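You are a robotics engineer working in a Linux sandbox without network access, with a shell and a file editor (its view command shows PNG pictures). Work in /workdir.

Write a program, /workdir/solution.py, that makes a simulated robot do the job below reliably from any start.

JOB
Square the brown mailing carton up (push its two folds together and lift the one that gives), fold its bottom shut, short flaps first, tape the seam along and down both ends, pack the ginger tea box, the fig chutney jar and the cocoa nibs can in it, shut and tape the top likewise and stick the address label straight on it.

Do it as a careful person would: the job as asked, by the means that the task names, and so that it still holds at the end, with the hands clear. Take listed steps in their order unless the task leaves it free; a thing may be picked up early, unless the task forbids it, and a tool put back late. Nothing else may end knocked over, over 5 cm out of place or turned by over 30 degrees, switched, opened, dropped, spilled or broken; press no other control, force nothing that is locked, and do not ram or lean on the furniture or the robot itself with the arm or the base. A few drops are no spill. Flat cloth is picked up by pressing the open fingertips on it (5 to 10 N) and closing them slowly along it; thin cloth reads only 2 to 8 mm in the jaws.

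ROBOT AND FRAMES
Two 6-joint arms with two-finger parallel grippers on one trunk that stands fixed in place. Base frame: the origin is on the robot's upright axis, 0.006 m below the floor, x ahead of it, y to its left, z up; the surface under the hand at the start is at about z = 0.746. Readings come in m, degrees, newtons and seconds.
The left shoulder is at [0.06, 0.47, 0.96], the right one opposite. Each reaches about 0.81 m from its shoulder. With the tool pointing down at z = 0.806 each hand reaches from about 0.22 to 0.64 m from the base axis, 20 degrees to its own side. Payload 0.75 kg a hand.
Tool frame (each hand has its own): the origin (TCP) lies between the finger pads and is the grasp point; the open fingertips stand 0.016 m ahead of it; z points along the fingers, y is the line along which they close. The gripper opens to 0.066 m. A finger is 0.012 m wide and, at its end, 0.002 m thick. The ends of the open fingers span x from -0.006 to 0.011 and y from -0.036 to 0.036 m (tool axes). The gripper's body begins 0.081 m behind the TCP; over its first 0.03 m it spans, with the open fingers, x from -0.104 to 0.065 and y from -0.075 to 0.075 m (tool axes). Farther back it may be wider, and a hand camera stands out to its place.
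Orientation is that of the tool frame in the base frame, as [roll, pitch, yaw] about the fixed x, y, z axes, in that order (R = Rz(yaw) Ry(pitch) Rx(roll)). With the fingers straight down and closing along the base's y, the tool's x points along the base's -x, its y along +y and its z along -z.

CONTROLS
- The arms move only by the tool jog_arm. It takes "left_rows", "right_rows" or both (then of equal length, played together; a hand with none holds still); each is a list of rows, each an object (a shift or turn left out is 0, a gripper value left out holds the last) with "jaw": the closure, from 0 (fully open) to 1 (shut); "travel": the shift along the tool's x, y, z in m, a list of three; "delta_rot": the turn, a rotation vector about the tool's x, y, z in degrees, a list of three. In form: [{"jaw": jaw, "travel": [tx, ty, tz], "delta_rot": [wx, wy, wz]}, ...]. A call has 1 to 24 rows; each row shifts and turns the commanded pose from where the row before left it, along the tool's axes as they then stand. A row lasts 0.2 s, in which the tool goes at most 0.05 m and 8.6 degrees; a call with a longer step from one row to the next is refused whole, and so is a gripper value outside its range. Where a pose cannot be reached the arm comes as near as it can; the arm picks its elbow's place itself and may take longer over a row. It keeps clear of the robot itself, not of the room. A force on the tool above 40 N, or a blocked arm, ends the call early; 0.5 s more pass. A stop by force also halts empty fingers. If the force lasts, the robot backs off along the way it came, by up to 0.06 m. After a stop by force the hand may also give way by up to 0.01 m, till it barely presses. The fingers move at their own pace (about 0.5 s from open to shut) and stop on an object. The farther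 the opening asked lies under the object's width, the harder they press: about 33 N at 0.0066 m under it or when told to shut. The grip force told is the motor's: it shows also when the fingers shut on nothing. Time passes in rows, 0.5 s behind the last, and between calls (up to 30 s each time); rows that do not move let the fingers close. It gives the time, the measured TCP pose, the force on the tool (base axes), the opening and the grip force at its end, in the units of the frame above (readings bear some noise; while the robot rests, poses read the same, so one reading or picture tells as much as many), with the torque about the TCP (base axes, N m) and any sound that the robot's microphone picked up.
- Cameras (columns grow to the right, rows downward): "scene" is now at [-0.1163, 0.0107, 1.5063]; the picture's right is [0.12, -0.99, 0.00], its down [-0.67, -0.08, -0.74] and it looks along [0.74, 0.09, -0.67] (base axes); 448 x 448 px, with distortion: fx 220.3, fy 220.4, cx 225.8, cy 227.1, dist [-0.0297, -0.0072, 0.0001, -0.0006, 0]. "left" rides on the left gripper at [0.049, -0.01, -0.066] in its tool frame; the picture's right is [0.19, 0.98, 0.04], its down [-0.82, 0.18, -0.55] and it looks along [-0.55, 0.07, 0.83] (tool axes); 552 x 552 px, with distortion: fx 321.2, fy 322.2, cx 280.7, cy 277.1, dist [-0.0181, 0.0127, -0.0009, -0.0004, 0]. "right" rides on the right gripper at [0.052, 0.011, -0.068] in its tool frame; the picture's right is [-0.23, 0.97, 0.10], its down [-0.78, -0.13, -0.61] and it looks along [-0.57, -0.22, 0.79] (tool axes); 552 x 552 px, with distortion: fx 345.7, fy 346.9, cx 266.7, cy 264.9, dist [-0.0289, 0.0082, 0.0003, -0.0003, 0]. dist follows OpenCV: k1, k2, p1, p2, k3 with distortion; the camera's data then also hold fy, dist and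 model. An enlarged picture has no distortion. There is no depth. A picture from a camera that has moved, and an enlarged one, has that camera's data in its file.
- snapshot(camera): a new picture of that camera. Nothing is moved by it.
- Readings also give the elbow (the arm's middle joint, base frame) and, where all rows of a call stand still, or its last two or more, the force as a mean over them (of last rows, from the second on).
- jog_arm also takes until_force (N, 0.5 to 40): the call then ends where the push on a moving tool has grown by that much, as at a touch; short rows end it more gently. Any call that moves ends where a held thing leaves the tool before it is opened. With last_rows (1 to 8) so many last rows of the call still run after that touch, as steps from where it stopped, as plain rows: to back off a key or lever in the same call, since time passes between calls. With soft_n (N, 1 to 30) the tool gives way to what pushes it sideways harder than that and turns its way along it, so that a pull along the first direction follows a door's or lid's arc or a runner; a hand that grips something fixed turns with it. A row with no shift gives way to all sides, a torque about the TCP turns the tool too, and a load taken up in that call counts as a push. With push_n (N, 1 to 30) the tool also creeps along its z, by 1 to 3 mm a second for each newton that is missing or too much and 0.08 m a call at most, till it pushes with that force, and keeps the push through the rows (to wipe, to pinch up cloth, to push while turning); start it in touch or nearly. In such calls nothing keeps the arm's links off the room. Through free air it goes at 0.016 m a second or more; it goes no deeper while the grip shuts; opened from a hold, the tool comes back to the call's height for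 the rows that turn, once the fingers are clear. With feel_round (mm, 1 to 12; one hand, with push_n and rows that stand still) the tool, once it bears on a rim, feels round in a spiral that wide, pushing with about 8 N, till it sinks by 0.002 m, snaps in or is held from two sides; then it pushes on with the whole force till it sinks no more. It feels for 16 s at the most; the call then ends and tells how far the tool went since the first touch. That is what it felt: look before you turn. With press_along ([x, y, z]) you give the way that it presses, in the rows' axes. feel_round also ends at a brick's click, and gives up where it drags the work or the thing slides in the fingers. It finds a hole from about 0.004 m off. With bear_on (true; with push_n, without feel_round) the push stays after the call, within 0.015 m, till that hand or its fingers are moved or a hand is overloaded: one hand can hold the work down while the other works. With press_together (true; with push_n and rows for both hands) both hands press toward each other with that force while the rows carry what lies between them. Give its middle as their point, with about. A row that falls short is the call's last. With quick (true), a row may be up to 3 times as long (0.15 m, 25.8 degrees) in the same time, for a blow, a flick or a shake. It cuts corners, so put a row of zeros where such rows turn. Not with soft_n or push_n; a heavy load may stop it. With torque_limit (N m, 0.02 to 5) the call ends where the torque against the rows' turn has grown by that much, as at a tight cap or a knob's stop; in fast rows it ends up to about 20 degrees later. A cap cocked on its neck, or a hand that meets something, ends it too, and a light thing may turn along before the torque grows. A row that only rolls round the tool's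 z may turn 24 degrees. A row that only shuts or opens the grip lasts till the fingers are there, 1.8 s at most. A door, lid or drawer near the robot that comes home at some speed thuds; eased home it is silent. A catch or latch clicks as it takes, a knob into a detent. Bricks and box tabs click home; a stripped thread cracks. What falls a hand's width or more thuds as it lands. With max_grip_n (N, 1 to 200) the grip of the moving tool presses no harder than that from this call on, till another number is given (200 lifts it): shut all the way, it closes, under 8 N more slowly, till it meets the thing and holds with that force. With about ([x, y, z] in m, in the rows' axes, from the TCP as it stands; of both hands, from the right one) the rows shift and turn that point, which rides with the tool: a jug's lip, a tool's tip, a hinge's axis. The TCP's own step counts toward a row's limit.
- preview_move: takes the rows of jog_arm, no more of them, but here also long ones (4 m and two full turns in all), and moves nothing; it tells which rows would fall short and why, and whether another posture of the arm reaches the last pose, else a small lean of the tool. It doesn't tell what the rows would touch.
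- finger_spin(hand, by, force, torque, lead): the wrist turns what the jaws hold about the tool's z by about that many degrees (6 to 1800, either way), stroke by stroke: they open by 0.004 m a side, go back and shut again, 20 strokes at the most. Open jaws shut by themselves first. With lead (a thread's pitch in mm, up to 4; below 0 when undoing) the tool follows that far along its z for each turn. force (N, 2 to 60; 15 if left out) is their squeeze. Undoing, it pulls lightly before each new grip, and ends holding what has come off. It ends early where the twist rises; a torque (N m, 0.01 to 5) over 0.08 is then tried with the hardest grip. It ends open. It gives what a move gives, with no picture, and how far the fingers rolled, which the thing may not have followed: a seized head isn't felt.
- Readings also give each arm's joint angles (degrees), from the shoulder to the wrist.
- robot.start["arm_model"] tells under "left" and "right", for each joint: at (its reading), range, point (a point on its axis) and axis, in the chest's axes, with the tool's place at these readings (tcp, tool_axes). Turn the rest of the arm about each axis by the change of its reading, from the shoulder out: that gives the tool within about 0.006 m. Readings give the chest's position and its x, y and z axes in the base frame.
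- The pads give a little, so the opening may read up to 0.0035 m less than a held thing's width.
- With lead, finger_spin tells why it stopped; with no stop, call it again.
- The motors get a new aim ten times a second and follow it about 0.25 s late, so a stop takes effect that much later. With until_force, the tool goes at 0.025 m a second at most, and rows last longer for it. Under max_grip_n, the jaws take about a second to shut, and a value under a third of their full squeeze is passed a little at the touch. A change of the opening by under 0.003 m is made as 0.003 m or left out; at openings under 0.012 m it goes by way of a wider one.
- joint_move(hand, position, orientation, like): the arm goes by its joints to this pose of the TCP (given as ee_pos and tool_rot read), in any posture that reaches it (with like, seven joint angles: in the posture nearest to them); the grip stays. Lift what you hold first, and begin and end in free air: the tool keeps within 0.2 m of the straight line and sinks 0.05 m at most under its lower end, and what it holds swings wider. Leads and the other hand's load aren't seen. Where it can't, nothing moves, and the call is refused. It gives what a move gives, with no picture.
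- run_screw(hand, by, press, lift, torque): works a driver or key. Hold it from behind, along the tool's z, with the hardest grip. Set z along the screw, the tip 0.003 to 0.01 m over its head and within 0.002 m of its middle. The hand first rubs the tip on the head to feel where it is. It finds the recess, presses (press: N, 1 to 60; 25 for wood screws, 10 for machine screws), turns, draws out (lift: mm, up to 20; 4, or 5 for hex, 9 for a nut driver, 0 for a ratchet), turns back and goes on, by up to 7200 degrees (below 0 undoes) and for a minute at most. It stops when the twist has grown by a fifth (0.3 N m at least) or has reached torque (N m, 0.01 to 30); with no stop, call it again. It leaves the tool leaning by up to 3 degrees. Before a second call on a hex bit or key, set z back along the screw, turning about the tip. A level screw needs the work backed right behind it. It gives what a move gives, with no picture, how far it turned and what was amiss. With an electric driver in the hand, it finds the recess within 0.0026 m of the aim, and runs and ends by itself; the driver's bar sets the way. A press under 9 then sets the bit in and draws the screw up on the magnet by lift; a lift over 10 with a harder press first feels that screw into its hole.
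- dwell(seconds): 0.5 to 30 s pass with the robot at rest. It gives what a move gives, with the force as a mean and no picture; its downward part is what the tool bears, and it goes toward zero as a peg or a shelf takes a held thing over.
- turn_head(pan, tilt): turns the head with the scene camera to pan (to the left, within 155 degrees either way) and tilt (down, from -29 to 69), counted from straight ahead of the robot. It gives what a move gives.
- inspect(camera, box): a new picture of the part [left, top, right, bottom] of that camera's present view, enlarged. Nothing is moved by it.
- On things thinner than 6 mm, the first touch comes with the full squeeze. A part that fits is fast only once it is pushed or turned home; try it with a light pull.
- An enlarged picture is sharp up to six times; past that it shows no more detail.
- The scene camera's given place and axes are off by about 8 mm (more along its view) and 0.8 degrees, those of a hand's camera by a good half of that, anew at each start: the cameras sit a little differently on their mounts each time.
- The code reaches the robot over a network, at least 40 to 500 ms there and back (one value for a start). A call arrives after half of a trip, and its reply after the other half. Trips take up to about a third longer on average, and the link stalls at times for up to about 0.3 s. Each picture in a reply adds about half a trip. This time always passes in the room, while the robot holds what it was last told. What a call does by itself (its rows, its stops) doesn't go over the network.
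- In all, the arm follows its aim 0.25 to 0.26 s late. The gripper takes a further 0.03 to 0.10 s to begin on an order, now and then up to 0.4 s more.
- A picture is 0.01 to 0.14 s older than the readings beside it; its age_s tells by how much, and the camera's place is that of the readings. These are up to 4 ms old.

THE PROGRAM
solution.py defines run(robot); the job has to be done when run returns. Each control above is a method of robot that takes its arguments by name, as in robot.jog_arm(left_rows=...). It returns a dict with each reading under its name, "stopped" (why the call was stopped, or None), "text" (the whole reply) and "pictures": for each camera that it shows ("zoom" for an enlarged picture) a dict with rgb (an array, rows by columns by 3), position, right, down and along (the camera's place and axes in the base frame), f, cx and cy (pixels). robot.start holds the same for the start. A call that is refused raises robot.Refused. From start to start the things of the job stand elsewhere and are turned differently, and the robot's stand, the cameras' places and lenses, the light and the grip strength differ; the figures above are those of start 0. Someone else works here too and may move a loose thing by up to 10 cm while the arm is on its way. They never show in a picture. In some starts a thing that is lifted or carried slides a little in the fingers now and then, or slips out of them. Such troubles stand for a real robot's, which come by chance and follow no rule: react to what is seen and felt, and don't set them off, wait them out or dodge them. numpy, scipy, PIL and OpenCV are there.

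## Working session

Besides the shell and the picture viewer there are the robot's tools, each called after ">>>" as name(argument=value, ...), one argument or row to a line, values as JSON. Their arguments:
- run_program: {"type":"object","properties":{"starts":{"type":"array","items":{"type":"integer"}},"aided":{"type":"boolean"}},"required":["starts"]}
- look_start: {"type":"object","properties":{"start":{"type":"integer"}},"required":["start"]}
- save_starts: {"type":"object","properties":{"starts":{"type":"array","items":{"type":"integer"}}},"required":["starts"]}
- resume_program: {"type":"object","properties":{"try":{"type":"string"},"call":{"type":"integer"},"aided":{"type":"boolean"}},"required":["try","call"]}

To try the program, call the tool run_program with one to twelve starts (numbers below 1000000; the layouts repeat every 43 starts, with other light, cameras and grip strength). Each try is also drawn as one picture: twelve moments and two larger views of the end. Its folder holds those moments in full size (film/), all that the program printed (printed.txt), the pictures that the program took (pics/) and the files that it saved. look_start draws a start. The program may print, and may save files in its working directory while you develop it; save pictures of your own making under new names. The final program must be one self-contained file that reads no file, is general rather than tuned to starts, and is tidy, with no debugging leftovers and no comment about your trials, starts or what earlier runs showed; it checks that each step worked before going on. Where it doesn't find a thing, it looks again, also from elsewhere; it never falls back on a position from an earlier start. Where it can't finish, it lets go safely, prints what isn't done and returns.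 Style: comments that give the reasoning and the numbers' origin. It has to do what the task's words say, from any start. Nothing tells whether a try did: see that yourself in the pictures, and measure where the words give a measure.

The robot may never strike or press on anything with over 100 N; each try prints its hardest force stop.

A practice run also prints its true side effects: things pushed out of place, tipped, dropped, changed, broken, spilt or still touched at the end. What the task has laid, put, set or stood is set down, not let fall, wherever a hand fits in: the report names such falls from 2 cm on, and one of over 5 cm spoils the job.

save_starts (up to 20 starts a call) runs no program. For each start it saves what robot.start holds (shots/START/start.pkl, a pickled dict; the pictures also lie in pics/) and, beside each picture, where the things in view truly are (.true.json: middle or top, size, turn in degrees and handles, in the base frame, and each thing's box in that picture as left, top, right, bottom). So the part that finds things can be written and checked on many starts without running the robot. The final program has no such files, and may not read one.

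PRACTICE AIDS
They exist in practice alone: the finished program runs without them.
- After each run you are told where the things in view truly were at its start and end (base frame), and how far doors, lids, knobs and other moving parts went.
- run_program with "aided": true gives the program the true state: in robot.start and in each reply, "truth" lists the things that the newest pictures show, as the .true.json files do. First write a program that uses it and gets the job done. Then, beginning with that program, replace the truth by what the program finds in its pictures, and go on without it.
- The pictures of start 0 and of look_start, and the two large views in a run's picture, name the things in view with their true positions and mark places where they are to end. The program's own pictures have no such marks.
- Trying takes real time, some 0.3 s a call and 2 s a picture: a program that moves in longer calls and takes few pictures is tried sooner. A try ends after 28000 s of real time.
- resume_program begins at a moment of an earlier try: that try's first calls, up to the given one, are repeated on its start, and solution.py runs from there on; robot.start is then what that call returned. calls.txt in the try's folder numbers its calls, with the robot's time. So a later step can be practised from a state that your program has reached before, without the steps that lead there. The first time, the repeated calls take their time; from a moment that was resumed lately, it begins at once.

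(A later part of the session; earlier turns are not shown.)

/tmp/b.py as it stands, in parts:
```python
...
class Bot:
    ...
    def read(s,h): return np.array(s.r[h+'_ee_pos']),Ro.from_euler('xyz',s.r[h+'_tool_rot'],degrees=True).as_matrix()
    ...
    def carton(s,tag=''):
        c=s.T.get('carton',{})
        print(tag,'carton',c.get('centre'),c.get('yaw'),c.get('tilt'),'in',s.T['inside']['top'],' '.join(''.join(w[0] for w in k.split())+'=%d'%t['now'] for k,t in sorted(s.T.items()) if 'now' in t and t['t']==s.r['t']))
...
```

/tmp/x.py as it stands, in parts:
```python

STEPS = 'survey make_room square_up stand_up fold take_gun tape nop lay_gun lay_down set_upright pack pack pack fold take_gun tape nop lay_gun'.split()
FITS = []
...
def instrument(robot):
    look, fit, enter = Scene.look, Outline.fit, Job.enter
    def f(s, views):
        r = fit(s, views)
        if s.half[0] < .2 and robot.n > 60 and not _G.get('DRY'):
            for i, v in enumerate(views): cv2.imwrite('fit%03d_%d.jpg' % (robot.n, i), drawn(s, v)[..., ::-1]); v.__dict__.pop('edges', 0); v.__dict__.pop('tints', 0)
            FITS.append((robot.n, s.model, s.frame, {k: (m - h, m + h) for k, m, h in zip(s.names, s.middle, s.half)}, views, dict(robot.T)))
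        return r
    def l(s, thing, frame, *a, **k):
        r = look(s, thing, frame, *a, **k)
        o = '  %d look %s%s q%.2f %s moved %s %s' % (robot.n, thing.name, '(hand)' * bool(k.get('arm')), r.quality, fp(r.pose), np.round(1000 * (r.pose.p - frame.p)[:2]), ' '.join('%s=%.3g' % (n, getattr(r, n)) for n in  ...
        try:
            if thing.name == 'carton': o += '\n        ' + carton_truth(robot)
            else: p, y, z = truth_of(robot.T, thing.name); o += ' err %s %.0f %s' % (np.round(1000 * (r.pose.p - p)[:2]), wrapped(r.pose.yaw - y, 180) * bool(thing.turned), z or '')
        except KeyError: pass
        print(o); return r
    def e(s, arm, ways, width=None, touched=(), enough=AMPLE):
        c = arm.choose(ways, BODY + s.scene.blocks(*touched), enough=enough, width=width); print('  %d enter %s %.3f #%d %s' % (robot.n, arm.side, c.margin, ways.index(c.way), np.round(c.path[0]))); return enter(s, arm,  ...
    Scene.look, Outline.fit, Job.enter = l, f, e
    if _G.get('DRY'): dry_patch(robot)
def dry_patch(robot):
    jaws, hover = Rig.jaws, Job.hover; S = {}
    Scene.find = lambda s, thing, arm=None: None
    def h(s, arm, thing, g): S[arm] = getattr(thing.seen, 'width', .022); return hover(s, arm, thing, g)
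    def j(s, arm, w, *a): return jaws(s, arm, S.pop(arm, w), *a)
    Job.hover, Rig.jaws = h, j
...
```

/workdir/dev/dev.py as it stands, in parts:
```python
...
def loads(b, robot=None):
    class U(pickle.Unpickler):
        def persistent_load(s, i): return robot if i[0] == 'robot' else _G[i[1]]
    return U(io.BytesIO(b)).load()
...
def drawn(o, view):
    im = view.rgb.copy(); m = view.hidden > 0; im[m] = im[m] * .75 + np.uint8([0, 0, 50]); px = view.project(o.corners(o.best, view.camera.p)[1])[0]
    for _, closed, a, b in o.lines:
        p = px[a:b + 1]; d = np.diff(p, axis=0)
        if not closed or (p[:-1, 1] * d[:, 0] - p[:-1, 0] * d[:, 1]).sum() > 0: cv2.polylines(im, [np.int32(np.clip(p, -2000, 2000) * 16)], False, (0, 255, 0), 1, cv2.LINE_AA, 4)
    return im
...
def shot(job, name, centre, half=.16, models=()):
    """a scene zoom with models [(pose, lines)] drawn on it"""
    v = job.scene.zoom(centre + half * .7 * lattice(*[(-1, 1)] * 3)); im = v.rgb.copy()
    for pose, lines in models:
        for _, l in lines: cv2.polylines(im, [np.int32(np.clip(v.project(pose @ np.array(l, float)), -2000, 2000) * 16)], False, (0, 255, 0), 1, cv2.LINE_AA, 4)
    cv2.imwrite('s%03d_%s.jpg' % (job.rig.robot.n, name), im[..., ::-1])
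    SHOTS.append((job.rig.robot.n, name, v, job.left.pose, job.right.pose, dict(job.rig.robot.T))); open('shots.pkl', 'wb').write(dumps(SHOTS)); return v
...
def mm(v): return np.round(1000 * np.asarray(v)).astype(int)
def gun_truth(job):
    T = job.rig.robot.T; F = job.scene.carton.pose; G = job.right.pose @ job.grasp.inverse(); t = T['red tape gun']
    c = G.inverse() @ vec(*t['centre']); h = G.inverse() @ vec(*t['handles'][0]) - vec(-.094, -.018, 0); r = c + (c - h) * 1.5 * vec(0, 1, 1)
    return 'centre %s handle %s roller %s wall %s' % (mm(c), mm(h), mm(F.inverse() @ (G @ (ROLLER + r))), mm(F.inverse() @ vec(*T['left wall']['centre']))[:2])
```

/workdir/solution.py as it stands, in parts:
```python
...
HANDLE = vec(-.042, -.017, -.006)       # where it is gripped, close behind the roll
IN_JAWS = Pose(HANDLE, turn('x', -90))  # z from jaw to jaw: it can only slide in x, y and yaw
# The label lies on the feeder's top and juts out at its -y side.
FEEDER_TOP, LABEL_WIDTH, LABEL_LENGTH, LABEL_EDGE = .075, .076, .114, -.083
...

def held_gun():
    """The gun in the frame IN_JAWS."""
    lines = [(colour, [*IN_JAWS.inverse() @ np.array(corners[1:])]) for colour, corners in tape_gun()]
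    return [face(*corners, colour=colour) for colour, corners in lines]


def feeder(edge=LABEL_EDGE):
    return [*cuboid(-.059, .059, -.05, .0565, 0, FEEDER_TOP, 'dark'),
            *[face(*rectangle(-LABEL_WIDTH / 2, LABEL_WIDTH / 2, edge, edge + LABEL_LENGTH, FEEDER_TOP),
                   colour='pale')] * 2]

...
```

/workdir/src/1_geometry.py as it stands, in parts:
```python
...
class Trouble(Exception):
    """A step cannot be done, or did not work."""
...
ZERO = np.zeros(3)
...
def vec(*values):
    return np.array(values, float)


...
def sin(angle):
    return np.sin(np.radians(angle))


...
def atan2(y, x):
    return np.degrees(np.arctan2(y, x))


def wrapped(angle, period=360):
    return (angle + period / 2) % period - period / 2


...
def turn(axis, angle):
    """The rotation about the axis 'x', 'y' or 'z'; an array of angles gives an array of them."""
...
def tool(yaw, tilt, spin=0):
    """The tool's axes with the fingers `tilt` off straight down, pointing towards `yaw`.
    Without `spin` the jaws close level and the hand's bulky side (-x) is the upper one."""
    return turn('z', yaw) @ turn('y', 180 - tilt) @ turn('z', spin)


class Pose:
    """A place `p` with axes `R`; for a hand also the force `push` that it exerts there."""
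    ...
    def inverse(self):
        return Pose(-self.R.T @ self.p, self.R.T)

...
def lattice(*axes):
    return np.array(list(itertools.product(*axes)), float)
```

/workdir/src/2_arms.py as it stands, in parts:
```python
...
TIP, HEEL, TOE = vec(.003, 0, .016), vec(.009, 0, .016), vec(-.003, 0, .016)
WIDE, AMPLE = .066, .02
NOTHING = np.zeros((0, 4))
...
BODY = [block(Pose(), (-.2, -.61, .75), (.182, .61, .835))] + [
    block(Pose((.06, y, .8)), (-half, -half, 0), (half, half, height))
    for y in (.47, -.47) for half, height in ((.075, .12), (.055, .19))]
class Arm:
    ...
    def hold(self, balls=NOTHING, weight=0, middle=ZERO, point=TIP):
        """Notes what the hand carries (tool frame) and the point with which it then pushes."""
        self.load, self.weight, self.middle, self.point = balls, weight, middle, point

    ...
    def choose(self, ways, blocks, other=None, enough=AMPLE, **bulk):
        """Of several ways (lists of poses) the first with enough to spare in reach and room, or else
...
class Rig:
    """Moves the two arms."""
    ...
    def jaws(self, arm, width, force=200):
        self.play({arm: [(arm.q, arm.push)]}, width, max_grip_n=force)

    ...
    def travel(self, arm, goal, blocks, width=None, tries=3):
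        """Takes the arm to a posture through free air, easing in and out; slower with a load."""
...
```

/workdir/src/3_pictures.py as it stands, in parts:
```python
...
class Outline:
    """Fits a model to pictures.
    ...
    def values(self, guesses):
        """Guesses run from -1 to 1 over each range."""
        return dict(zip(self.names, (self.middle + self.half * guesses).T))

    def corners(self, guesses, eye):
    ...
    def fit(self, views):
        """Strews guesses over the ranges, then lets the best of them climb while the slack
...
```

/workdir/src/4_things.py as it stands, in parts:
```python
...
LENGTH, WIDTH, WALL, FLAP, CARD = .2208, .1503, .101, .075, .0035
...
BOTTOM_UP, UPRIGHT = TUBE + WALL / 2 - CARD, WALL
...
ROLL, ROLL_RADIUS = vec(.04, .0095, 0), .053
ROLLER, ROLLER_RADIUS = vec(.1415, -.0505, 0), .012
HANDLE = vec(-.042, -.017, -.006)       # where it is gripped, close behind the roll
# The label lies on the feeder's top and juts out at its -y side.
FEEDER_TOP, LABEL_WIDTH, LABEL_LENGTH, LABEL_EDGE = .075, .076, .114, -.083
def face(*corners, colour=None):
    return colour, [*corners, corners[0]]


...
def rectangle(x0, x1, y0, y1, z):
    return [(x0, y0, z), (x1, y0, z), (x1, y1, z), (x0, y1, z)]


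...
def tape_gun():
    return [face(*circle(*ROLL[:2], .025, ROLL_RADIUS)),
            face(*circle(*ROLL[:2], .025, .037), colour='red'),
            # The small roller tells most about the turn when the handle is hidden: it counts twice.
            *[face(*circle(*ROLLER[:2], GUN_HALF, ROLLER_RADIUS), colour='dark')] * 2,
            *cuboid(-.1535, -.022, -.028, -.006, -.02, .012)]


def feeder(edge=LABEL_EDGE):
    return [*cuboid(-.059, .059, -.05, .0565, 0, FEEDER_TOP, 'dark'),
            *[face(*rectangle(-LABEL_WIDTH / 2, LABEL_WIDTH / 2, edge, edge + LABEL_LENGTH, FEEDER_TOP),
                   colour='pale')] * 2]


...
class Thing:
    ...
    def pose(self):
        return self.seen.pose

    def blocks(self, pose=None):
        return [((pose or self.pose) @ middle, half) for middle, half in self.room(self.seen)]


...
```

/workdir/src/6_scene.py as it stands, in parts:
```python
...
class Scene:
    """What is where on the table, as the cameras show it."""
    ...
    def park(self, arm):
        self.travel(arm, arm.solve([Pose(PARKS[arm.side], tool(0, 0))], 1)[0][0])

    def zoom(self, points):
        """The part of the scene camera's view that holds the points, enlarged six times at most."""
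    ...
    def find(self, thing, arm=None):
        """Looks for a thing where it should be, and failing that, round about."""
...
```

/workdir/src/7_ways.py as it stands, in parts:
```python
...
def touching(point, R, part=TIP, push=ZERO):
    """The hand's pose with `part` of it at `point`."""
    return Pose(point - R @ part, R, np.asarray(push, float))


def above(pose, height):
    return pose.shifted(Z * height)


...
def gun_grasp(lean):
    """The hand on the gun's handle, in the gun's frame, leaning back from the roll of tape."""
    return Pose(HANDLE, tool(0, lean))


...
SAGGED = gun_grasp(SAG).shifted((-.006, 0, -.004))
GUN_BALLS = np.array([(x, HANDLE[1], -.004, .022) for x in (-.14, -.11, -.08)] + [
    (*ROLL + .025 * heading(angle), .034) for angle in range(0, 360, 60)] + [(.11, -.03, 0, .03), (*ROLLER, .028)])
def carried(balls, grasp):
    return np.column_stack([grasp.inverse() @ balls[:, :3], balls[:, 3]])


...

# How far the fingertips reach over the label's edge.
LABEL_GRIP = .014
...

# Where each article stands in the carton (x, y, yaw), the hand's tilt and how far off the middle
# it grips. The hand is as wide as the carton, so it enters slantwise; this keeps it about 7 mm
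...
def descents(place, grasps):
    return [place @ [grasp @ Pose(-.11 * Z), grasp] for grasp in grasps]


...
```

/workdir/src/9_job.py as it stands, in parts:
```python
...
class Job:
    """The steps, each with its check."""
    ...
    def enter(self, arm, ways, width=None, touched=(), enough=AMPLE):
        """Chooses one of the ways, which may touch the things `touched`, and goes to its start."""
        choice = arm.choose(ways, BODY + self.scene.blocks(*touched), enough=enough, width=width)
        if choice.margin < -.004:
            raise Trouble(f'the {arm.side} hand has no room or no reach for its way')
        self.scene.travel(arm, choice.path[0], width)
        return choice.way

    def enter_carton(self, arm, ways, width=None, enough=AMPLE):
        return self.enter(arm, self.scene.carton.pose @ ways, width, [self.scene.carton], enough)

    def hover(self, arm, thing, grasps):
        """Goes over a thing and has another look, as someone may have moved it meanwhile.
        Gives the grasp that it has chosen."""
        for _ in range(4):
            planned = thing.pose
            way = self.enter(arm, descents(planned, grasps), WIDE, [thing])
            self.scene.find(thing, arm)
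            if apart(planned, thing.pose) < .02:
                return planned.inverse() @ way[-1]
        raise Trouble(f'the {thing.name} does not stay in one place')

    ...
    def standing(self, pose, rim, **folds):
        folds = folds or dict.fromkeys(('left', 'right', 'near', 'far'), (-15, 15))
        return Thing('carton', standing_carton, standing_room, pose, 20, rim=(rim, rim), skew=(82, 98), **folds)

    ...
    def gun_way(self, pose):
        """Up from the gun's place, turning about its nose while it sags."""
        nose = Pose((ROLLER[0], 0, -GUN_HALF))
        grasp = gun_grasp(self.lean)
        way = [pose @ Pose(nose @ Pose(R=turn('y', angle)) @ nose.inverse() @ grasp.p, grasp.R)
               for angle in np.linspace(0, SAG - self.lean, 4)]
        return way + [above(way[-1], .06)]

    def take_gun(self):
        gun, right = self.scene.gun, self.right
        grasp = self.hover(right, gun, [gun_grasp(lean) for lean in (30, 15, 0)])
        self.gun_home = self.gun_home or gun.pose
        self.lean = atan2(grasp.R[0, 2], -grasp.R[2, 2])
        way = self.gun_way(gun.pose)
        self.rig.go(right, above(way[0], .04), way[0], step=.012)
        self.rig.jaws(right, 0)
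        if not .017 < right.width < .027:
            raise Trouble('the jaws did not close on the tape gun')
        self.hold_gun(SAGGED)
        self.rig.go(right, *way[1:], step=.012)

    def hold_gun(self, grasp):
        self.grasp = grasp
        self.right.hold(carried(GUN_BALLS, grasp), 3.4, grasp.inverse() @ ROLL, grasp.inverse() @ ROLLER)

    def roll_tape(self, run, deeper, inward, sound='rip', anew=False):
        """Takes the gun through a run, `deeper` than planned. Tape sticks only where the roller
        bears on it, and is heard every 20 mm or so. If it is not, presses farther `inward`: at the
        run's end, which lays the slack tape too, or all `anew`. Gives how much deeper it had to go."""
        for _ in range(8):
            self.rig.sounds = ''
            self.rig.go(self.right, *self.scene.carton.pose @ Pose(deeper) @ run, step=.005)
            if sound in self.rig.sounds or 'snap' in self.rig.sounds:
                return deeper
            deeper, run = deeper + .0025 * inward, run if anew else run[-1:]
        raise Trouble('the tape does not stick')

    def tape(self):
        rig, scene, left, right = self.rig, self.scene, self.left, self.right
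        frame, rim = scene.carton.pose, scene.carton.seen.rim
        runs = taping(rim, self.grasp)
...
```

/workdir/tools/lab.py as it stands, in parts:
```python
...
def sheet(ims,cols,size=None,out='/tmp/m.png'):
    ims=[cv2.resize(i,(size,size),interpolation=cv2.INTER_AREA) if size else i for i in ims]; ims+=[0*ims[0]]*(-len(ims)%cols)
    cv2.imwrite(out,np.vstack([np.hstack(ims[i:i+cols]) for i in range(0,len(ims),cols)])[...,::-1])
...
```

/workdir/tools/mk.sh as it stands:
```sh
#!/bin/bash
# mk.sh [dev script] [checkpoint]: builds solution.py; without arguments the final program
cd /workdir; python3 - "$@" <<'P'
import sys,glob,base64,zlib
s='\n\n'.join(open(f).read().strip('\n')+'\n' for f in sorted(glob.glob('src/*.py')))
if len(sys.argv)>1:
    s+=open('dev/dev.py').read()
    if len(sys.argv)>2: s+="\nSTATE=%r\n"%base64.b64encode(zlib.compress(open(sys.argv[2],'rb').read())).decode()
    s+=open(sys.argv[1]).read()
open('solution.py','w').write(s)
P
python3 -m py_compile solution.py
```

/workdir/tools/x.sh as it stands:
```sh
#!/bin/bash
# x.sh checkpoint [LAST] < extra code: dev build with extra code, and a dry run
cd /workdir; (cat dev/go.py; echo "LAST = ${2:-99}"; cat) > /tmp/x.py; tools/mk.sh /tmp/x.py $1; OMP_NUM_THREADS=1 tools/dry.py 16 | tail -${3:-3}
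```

View /tmp/m.png

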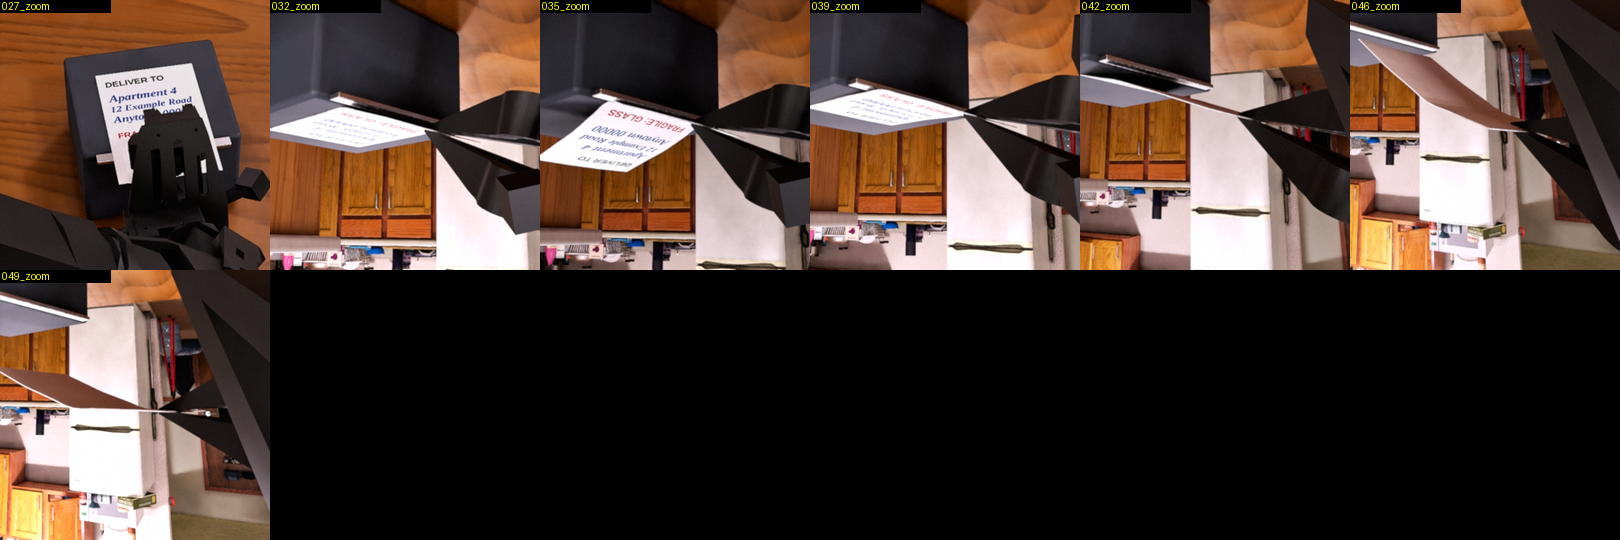

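```bash
cd /workdir && python3 - <<'E'
import sys; sys.path.insert(0,'tools'); from ed import *
sub('''def feeder(edge=LABEL_EDGE):''','''def held_gun():
    """The gun in the frame IN_JAWS."""
    return [face(*IN_JAWS.inverse() @ np.array(corners[1:]), colour=colour) for colour, corners in tape_gun()]


def label():
    return [face(*rectangle(-LABEL_LENGTH / 2, LABEL_LENGTH / 2, -LABEL_WIDTH / 2, LABEL_WIDTH / 2, 0), colour='pale')]


def feeder(edge=LABEL_EDGE):''')
sub('''# The label lies on the feeder's top''','''IN_JAWS = Pose(HANDLE, turn('x', -90))  # z from jaw to jaw: it can only slide in x, y and yaw
# The label lies on the feeder's top''')
cut("# How far the fingertips reach over","# Where each article stands",'''# How far the fingertips reach over the label's edge, and how wide they open for that.
LABEL_GRIP, LABEL_JAWS = .014, .03
LABEL_BALLS = np.array([(0, 0, .055, .04), (0, 0, .09, .04)])
# As on the leaflet: lengthwise on the top, towards one long side.
LABEL_PLACE = Pose((0, -.02, UPRIGHT + 2 * CARD))


def peeling(edge, spin):
    """In the feeder's frame: ways to the label's free edge, and away with it."""
    return [[touching((0, edge + y, FEEDER_TOP + z), tool(90, tilt, spin)) for y, z in (
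        (-.025, .05), (-.012, .004), (LABEL_GRIP, 0), (-.01, .015), (-.03, .04), (-.04, .1))] for tilt in (70, 60, 50)]


def labelling(spin):
    """The label droops so that its free end hangs 0.055 m under the fingertips and 0.083 m ahead.
    That end is put down first; then the hand sinks in an arc about it."""
    return LABEL_PLACE @ [touching((LABEL_LENGTH / 2 - back, 0, z), tool(0, tilt, spin)) for back, z, tilt in (
        (.083, .11, 70), (.083, .055, 70), (.094, .03, 67), (.099, .007, 64), (.135, .025, 64), (.17, .08, 64))]


def smoothing(x, height=0):
    """Both right fingertips on the label, side by side across it."""
    return LABEL_PLACE @ touching((x, 0, height), tool(180, 15), TOE, ZERO if height else -5 * Z)


''')
cut("    def take_gun(self):","    def roll_tape(self",'''    def take_gun(self):
        gun, right = self.scene.gun, self.right
        grasp = self.hover(right, gun, [gun_grasp(lean) for lean in (30, 15, 0)])
        self.gun_home = self.gun_home or gun.pose
        self.lean = atan2(grasp.R[0, 2], -grasp.R[2, 2])
        way = self.gun_way(gun.pose)
        self.rig.go(right, above(way[0], .04), way[0], step=.012)
        # Under the full grip it would stop somewhere short of sagging all the way.
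        self.rig.jaws(right, 0, 16)
        if not .017 < right.width < .027:
            raise Trouble('the jaws did not close on the tape gun')
        self.hold_gun(SAGGED)
        self.rig.go(right, *way[1:], step=.012)
        self.rig.jaws(right, 0)

    def hold_gun(self, grasp):
        self.grasp = grasp
        self.right.hold(carried(GUN_BALLS, grasp), 3.4, grasp.inverse() @ ROLL, grasp.inverse() @ ROLLER)

    def gauge_gun(self):
        """Measures how the gun sits in the jaws, holding it so that the camera looks across them."""
        scene, right = self.scene, self.right
        self.enter(right, [[standing((x, y, scene.table + z), yaw) @ Pose(R=turn('y', slope) @ turn('x', 90)) @ self.grasp]
                           for slope, yaw, z, y, x in lattice((112, 100), (-70, -85), (.3, .36), (-.42, -.34), (.4, .45))],
                   touched=[scene.gun])
        outline = Outline(held_gun, right.pose @ self.grasp.inverse() @ IN_JAWS, x=.03, y=.012, yaw=20)
        seen = outline.fit([scene.zoom(outline.extent)])
        if seen.quality < .5:
            raise Trouble('the tape gun is not to be seen in the hand')
        self.hold_gun(IN_JAWS @ seen.pose.inverse() @ right.pose)

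''')
s=open('src/9_job.py').read()
s+='''
    def take_label(self):
        rig, scene, left = self.rig, self.scene, self.left

        def margin(spin):
            return min(left.choose(thing.pose @ ways, BODY + scene.blocks(thing), width=0).margin for thing, ways in (
                (scene.feeder, peeling(LABEL_EDGE, spin)), (scene.carton, [labelling(spin)])))

        self.spin = max((-90, 90), key=margin)
        scene.park(left)
        scene.find(scene.feeder)
        way = self.enter(left, scene.feeder.pose @ peeling(LABEL_EDGE, self.spin), LABEL_JAWS, [scene.feeder], .008)
        rig.go(left, *way[1:3], step=.006)
        rig.jaws(left, 0)
        rig.go(left, *way[3:], step=.005)
        left.hold(LABEL_BALLS)

    def stick_label(self):
        rig, scene, left, right = self.rig, self.scene, self.left, self.right
        frame = scene.carton.pose
        way = frame @ labelling(self.spin)
        scene.travel(left, left.choose([way], BODY, load=NOTHING).path[0])
        self.enter_carton(right, [[smoothing(.11, .09), smoothing(-.05)]], .045)
        rig.go(left, *way[1:4], step=.004)
        rig.go(right, *frame @ [smoothing(.03, .03), smoothing(.03), smoothing(0)], step=.006)
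        rig.go(left, above(way[3], .005), width=.014)
        left.hold()
        rig.go(left, *way[4:], step=.006)
        for end in (-.05, .05):
            rig.go(right, *frame @ [smoothing(0), smoothing(end), smoothing(end, .015), smoothing(0, .015)], step=.006)
        rig.go(right, frame @ smoothing(.11, .09))
'''
open('src/9_job.py','w').write(s)
sub("way = self.enter(arm, descents(planned, grasps), WIDE, [thing])","way = self.enter(arm, descents(planned, grasps), WIDE, [thing], .01)")
sub("take_gun tape nop lay_gun lay_down set_upright pack pack pack fold take_gun tape nop lay_gun","take_gun gauge_gun tape lay_gun lay_down set_upright pack pack pack fold take_gun gauge_gun tape lay_gun take_label stick_label")
sub("    Scene.find = lambda s, thing, arm=None: None\n","    Scene.find = lambda s, thing, arm=None: None; Outline.fit = lambda s, v: SimpleNamespace(pose=s.frame, quality=1, **{k: v for k, v in s.values(0 * s.half).items() if k not in ('x', 'y', 'yaw')})\n")
sub("    Scene.look, Outline.fit, Job.enter = l, f, e\n","""    Scene.look, Outline.fit, Job.enter = l, f, e
    gauge = Job.gauge_gun
    def g(s):
        gauge(s); d = SAGGED @ s.grasp.inverse(); print('  %d gauge: roller moved %s lean %.0f | true %s' % (robot.n, mm(d @ ROLLER - ROLLER), atan2(s.grasp.R[0, 2], -s.grasp.R[2, 2]), gun_truth(s)))
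    Job.gauge_gun = g
""")
E
tools/x.sh runs/064_start16/ck15_267.pkl 19 40 <<'E' | grep -E "enter|==|TROUBLE|Error|gap"
_h = Job.hover
Job.hover = lambda s, arm, thing, grasps: _h(s, arm, thing, grasps[2:])
def extra(job, robot):
    go = Rig.go; F = job.scene.carton.pose
    def say(): 
        shot(job, 'lab', vec(*robot.T['address label']['centre']) * 0 + (F @ LABEL_PLACE.p if job.left.pose.p[1] < 0 else job.left.pose @ (.05 * Z)), .1); t = robot.T['address label']
        print(robot.n, 'label', mm(F.inverse() @ vec(*t['centre'])), 'yaw %.0f' % wrapped(t['yaw'] + 90 - robot.T['inside']['yaw'], 180), 'tilt', t['tilt'], mm(vec(*t['foot_top_z']) - F.p[2]), 'in hand', mm(job.left.pose.inverse() @ vec(*t['centre'])), 'tips', mm(F.inverse() @ (job.left.pose @ TIP)), mm(F.inverse() @ (job.right.pose @ TIP)))
    def g(s, arm, *poses, **how):
        for p in poses if arm is job.left else [None]: go(s, arm, *([p] if p else poses), **how); say()
    Rig.go = g; say()
    job.stick_label()
E
```

```text
== 15 take_gun n=267 t=0
  267 enter right 0.020 #0 [-17.   8. 118.   0.  53.  21.]
== 16 gauge_gun n=272 t=12
  272 enter right 0.020 #4 [-13. -27. 116.  49.  56. 143.]
== 17 tape n=275 t=23
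  275 enter left 0.020 #1 [ -57.   40.   68.  116.  -33. -102.]
  277 enter right 0.020 #0 [ 32. -26. 131. 133. -33.  40.]
  284 enter left 0.014 #5 [ -45.   54.   60.   98.  -54. -122.]
== 18 lay_gun n=294 t=92
  294 enter right 0.020 #0 [-19.  10. 104.   0.  66.  17.]
== 19 take_label n=299 t=110
  301 enter left 0.020 #0 [-64.  44.  87.  79.  72. 142.]
  313 enter right 0.020 #0 [ 15.  -0. 114.  17.  67. -96.]
== dry 16: 69 calls, 12 pics, sim 210 s, cpu 2 s
```

>>> resume_program(
  try="064_start16",
  call=267,
  aided=true,
)

```text
start 16: the program ran to its end; ended at 836 s after 9 calls; force stops 0; side effects: parcel gun is still touched; picture: runs/072_start16/film.png
truly, at the start (base frame, m): brown mailing carton middle [0.44, -0.133, 0.739], turned -101.0 degrees; ginger tea box middle [0.271, 0.129, 0.766], turned -34.0 degrees; brown mailing carton inside top [0.396, -0.124, 0.815], turned -101.0 degrees; fig chutney jar middle [0.41, 0.119, 0.77], turned -80.0 degrees; cocoa nibs can middle [0.339, 0.207, 0.77], turned -114.0 degrees; address label middle [0.537, 0.135, 0.812], turned -70.0 degrees; brown mailing carton front bottom flap middle [0.352, -0.116, 0.739], turned to 0.0 degrees (shut 90.0, open 0.0); brown mailing carton back bottom flap middle [0.324, -0.263, 0.748], turned to 0.0 degrees (shut 90.0, open 0.0); brown mailing carton back wall middle [0.412, -0.28, 0.748], turned to 178.0 degrees (shut 90.0, open 0.0); brown mailing carton left bottom flap middle [0.363, -0.082, 0.745], turned to 0.0 degrees (shut 90.0, open 0.0); brown mailing carton left wall middle [0.446, -0.098, 0.745], turned to 2.0 degrees (shut 90.0, open 0.0); brown mailing carton front top flap middle [0.527, -0.149, 0.739], turned to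 0.0 degrees (shut 90.0, open 0.0); brown mailing carton back top flap middle [0.499, -0.296, 0.748], turned to 0.0 degrees (shut 90.0, open 0.0); brown mailing carton left top flap middle [0.53, -0.114, 0.745], turned to 0.0 degrees (shut 90.0, open 0.0); label feeder middle [0.561, 0.144, 0.774], turned -70.0 degrees; carton leaflet middle [0.695, -0.222, 0.87], turned -92.0 degrees
truly, at the end (base frame, m): brown mailing carton middle [0.433, -0.191, 0.789], turned -75.0 degrees; ginger tea box middle [0.372, -0.234, 0.772], turned 7.0 degrees; address label middle [0.537, 0.135, 0.812], turned -70.0 degrees; red tape gun middle [0.401, -0.425, 1.093], turned 110.0 degrees; brown mailing carton left top flap middle [0.34, -0.139, 0.838], turned to 86.9 degrees (shut 90.0, open 0.0); brown mailing carton back top flap middle [0.312, -0.223, 0.864], turned to 50.1 degrees (shut 90.0, open 0.0); brown mailing carton left wall middle [0.33, -0.103, 0.789], turned to 89.8 degrees (shut 90.0, open 0.0); brown mailing carton front top flap middle [0.406, -0.198, 0.866], turned to 46.3 degrees (shut 90.0, open 0.0); brown mailing carton back wall middle [0.284, -0.23, 0.789], turned to 90.2 degrees (shut 90.0, open 0.0); brown mailing carton left bottom flap middle [0.34, -0.139, 0.742], turned to 89.7 degrees (shut 90.0, open 0.0); brown mailing carton right top flap middle [0.377, -0.282, 0.838], turned to 87.0 degrees (shut 90.0, open 0.0); brown mailing carton right wall middle [0.387, -0.319, 0.789], turned to 89.8 degrees (shut 90.0, open 0.0); label feeder middle [0.561, 0.144, 0.774], turned -70.0 degrees
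truly, parts that move: brown mailing carton front bottom flap turns from 90 (shut) to 0 (open) degrees: 0 at the start, 0 to 0 on the way, 0 at the end; brown mailing carton back bottom flap turns from 90 (shut) to 0 (open) degrees: 0 at the start, 0 to 90.1 on the way, 90.1 at the end; brown mailing carton back wall turns from 90 (shut) to 0 (open) degrees: 178 at the start, 90.2 to 178 on the way, 90.2 at the end; brown mailing carton left bottom flap turns from 90 (shut) to 0 (open) degrees: 0 at the start, 0 to 89.7 on the way, 89.7 at the end; brown mailing carton left wall turns from 90 (shut) to 0 (open) degrees: 2 at the start, 2 to 89.8 on the way, 89.8 at the end; brown mailing carton front top flap turns from 90 (shut) to 0 (open) degrees: 0 at the start, 0 to 46.3 on the way, 46.3 at the end; brown mailing carton back top flap turns from 90 (shut) to 0 (open) degrees: 0 at the start, 0 to 50.1 on the way, 50.1 at the end; brown mailing carton left top flap turns from 90 (shut) to 0 (open) degrees: 0 at the start, 0 to 86.9 on the way, 86.9 at the end
== 15 take_gun n=267 t=810
  267 enter right 0.020 #0 [-17.   8. 118.   0.  53.  21.]
  269 look tape gun(hand) q0.87 (0.434 -0.579 -38) moved [ 1. -1.]  err [1. 1.] 0 
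== 16 gauge_gun n=273 t=825
  273 enter right 0.020 #4 [-13. -27. 116.  49.  56. 143.]
TROUBLE the tape gun is not to be seen in the hand [('g', 1838), ('gauge_gun', 1640)]
```

```bash
cd /workdir && cat > study/held.py <<'E'
import sys; sys.path.insert(0,'/workdir/tools'); from lab import *
import glob
R=sorted(glob.glob('/workdir/runs/%s*'%sys.argv[1]))[-1]; ims=[]
for n,model,frame,ranges,views,T in loads(open(R+'/fits.pkl','rb').read()):
    if model is not held_gun: continue
    v=views[0]; G=frame@IN_JAWS.inverse(); o=Outline(held_gun,frame,**ranges); r=o.fit([v]); M=r.pose@IN_JAWS.inverse(); t=T['red tape gun']
    h=vec(*t['handles'][0]); c=vec(*t['centre'])
    print(n,'q%.2f'%r.quality,'fit centre',mm(G.inverse()@M.p),'roller shift',mm(G.inverse()@(M@ROLLER)-ROLLER),'| true centre',mm(G.inverse()@c),'true handle',mm(G.inverse()@h-vec(-.094,-.018,0))); ims+=[v.rgb,drawn(o,v)]
    o.best=0*o.best; ims.append(drawn(o,v))
sheet(ims,3,448)
E
OMP_NUM_THREADS=1 python3 study/held.py 072
```

```text
276 q0.47 fit centre [-5  0  4] roller shift [-5  0  5] | true centre [1 3 2] true handle [ 3 -1  3]
```

View /tmp/m.png

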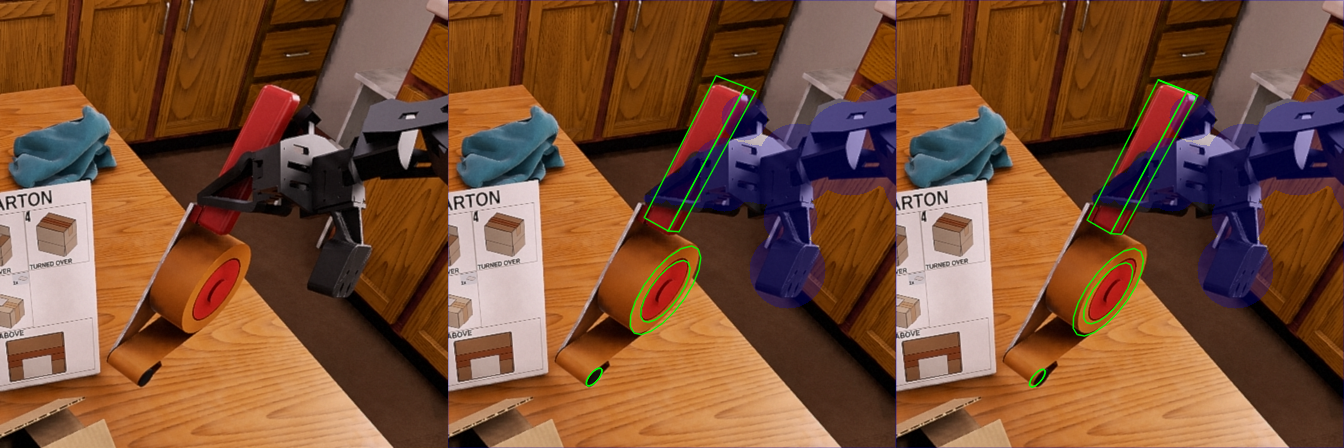

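```bash
cd /workdir && python3 - <<'E'
import sys; sys.path.insert(0,'tools'); from ed import *
cut("def held_gun():","def label():",'''def held_gun(flex=0):
    """The gun in the frame IN_JAWS; the fingers let it give sideways by the angle `flex`."""
    return [face(*[(x + z * sin(flex), y, z - x * sin(flex)) for x, y, z in IN_JAWS.inverse() @ np.array(corners[1:])],
                 colour=colour) for colour, corners in tape_gun()]


''')
sub("x=.03, y=.012, yaw=20)","x=.03, y=.012, yaw=20, flex=6)")
E
tools/mk.sh /tmp/x.py runs/064_start16/ck15_267.pkl; sed -i 's/o=Outline(held_gun,frame,\*\*ranges)/o=Outline(held_gun,frame,**dict(ranges,flex=6))/' study/held.py; OMP_NUM_THREADS=1 python3 study/held.py 072
```

```text
276 q0.52 fit centre [ 0  0 -1] roller shift [ 0  0 -3] | true centre [1 3 2] true handle [ 3 -1  3]
```

```bash
cd /workdir && grep -n "flex" src/*.py | cut -c1-120 && python3 - <<'E'
import sys; sys.path.insert(0,'tools'); from ed import *
sub("""        if seen.quality < .5:
            raise Trouble('the tape gun is not to be seen in the hand')
        self.hold_gun(IN_JAWS @ seen.pose.inverse() @ right.pose)
""","""        if seen.quality > .4:
            self.hold_gun(IN_JAWS @ seen.pose.inverse() @ right.pose)
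""")
E
tail -12 /tmp/x.py | cut -c1-100; tools/mk.sh /tmp/x.py runs/064_start16/ck15_267.pkl; OMP_NUM_THREADS=1 tools/dry.py 16 | grep -E "== dry|TROUBLE|Error"
```

```text
src/4_things.py:94:def held_gun(flex=0):
src/4_things.py:95:    """The gun in the frame IN_JAWS; the fingers let it give sideways by the angle `flex`."""
src/4_things.py:96:    return [face(*[(x + z * sin(flex), y, z - x * sin(flex)) for x, y, z in IN_JAWS.inverse() @ np.ar
src/9_job.py:207:        outline = Outline(held_gun, right.pose @ self.grasp.inverse() @ IN_JAWS, x=.03, y=.012, yaw=20,
LAST = 19
_h = Job.hover
Job.hover = lambda s, arm, thing, grasps: _h(s, arm, thing, grasps[2:])
def extra(job, robot):
    go = Rig.go; F = job.scene.carton.pose
    def say(): 
        shot(job, 'lab', vec(*robot.T['address label']['centre']) * 0 + (F @ LABEL_PLACE.p if job.le
        print(robot.n, 'label', mm(F.inverse() @ vec(*t['centre'])), 'yaw %.0f' % wrapped(t['yaw'] +
    def g(s, arm, *poses, **how):
        for p in poses if arm is job.left else [None]: go(s, arm, *([p] if p else poses), **how); sa
    Rig.go = g; say()
    job.stick_label()
== dry 16: 69 calls, 12 pics, sim 210 s, cpu 2 s
```

>>> resume_program(
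  try="064_start16",
  call=267,
  aided=true,
)

```text
start 16: the program ran to its end; ended at 905 s after 33 calls; force stops 0; side effects: parcel gun is still touched; parcel front top is still touched; picture: runs/073_start16/film.png
truly, at the start (base frame, m): brown mailing carton middle [0.44, -0.133, 0.739], turned -101.0 degrees; ginger tea box middle [0.271, 0.129, 0.766], turned -34.0 degrees; brown mailing carton inside top [0.396, -0.124, 0.815], turned -101.0 degrees; fig chutney jar middle [0.41, 0.119, 0.77], turned -80.0 degrees; cocoa nibs can middle [0.339, 0.207, 0.77], turned -114.0 degrees; address label middle [0.537, 0.135, 0.812], turned -70.0 degrees; brown mailing carton front bottom flap middle [0.352, -0.116, 0.739], turned to 0.0 degrees (shut 90.0, open 0.0); brown mailing carton back bottom flap middle [0.324, -0.263, 0.748], turned to 0.0 degrees (shut 90.0, open 0.0); brown mailing carton back wall middle [0.412, -0.28, 0.748], turned to 178.0 degrees (shut 90.0, open 0.0); brown mailing carton left bottom flap middle [0.363, -0.082, 0.745], turned to 0.0 degrees (shut 90.0, open 0.0); brown mailing carton left wall middle [0.446, -0.098, 0.745], turned to 2.0 degrees (shut 90.0, open 0.0); brown mailing carton front top flap middle [0.527, -0.149, 0.739], turned to 0.0 degrees (shut 90.0, open 0.0); brown mailing carton back top flap middle [0.499, -0.296, 0.748], turned to 0.0 degrees (shut 90.0, open 0.0); brown mailing carton left top flap middle [0.53, -0.114, 0.745], turned to 0.0 degrees (shut 90.0, open 0.0); label feeder middle [0.561, 0.144, 0.774], turned -70.0 degrees; carton leaflet middle [0.695, -0.222, 0.87], turned -92.0 degrees
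truly, at the end (base frame, m): brown mailing carton middle [0.433, -0.192, 0.789], turned -75.0 degrees; ginger tea box middle [0.373, -0.235, 0.772], turned 8.0 degrees; brown mailing carton left top flap middle [0.34, -0.14, 0.836], turned to 89.9 degrees (shut 90.0, open 0.0); red tape gun middle [0.301, -0.031, 0.979], turned -75.0 degrees; brown mailing carton front top flap middle [0.396, -0.202, 0.84], turned to 90.3 degrees (shut 90.0, open 0.0); brown mailing carton left wall middle [0.33, -0.104, 0.789], turned to 89.8 degrees (shut 90.0, open 0.0); brown mailing carton left bottom flap middle [0.34, -0.14, 0.742], turned to 89.7 degrees (shut 90.0, open 0.0); brown mailing carton back top flap middle [0.321, -0.222, 0.84], turned to 90.2 degrees (shut 90.0, open 0.0); brown mailing carton right top flap middle [0.378, -0.283, 0.836], turned to 89.9 degrees (shut 90.0, open 0.0); brown mailing carton back wall middle [0.284, -0.231, 0.789], turned to 90.2 degrees (shut 90.0, open 0.0); brown mailing carton right wall middle [0.387, -0.32, 0.789], turned to 89.8 degrees (shut 90.0, open 0.0); carton leaflet middle [0.695, -0.222, 0.87], turned -92.0 degrees; label feeder middle [0.561, 0.144, 0.774], turned -70.0 degrees
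truly, parts that move: brown mailing carton front bottom flap turns from 90 (shut) to 0 (open) degrees: 0 at the start, 0 to 0 on the way, 0 at the end; brown mailing carton back bottom flap turns from 90 (shut) to 0 (open) degrees: 0 at the start, 0 to 90.1 on the way, 90 at the end; brown mailing carton back wall turns from 90 (shut) to 0 (open) degrees: 178 at the start, 90.1 to 178 on the way, 90.2 at the end; brown mailing carton left bottom flap turns from 90 (shut) to 0 (open) degrees: 0 at the start, 0 to 89.7 on the way, 89.7 at the end; brown mailing carton left wall turns from 90 (shut) to 0 (open) degrees: 2 at the start, 2 to 89.9 on the way, 89.8 at the end; brown mailing carton front top flap turns from 90 (shut) to 0 (open) degrees: 0 at the start, 0 to 90.3 on the way, 90.3 at the end; brown mailing carton back top flap turns from 90 (shut) to 0 (open) degrees: 0 at the start, 0 to 90.3 on the way, 90.2 at the end; brown mailing carton left top flap turns from 90 (shut) to 0 (open) degrees: 0 at the start, 0 to 90 on the way, 89.9 at the end
== 15 take_gun n=267 t=810
  267 enter right 0.020 #0 [-17.   8. 118.   0.  53.  21.]
  269 look tape gun(hand) q0.87 (0.434 -0.579 -38) moved [ 1. -1.]  err [1. 1.] 0 
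== 16 gauge_gun n=273 t=826
  273 enter right 0.020 #4 [-13. -27. 116.  49.  56. 143.]
  276 gauge: roller moved [ 0  0 -2] lean 36 | true centre [1 1 3] handle [3 0 1] roller [119 -25 243] wall [-113   -2]
== 17 tape n=276 t=836
  276 enter left 0.020 #1 [ -57.   40.   68.  116.  -33. -102.]
  278 enter right 0.020 #0 [ 32. -26. 131. 133. -33.  40.]
   TXT 283 heard: rip
   TXT 284 heard: snap, rip, rip
   TXT 285 heard: rip, rip
   TXT 286 heard: rip
  286 enter left 0.014 #5 [ -45.   54.   60.   98.  -54. -122.]
   TXT 289 heard: rip, rip, rip
   TXT 290 heard: rip, rip
   TXT 291 heard: rip
TROUBLE the tape does not stick [('tape', 1670), ('roll_tape', 1653)]
```

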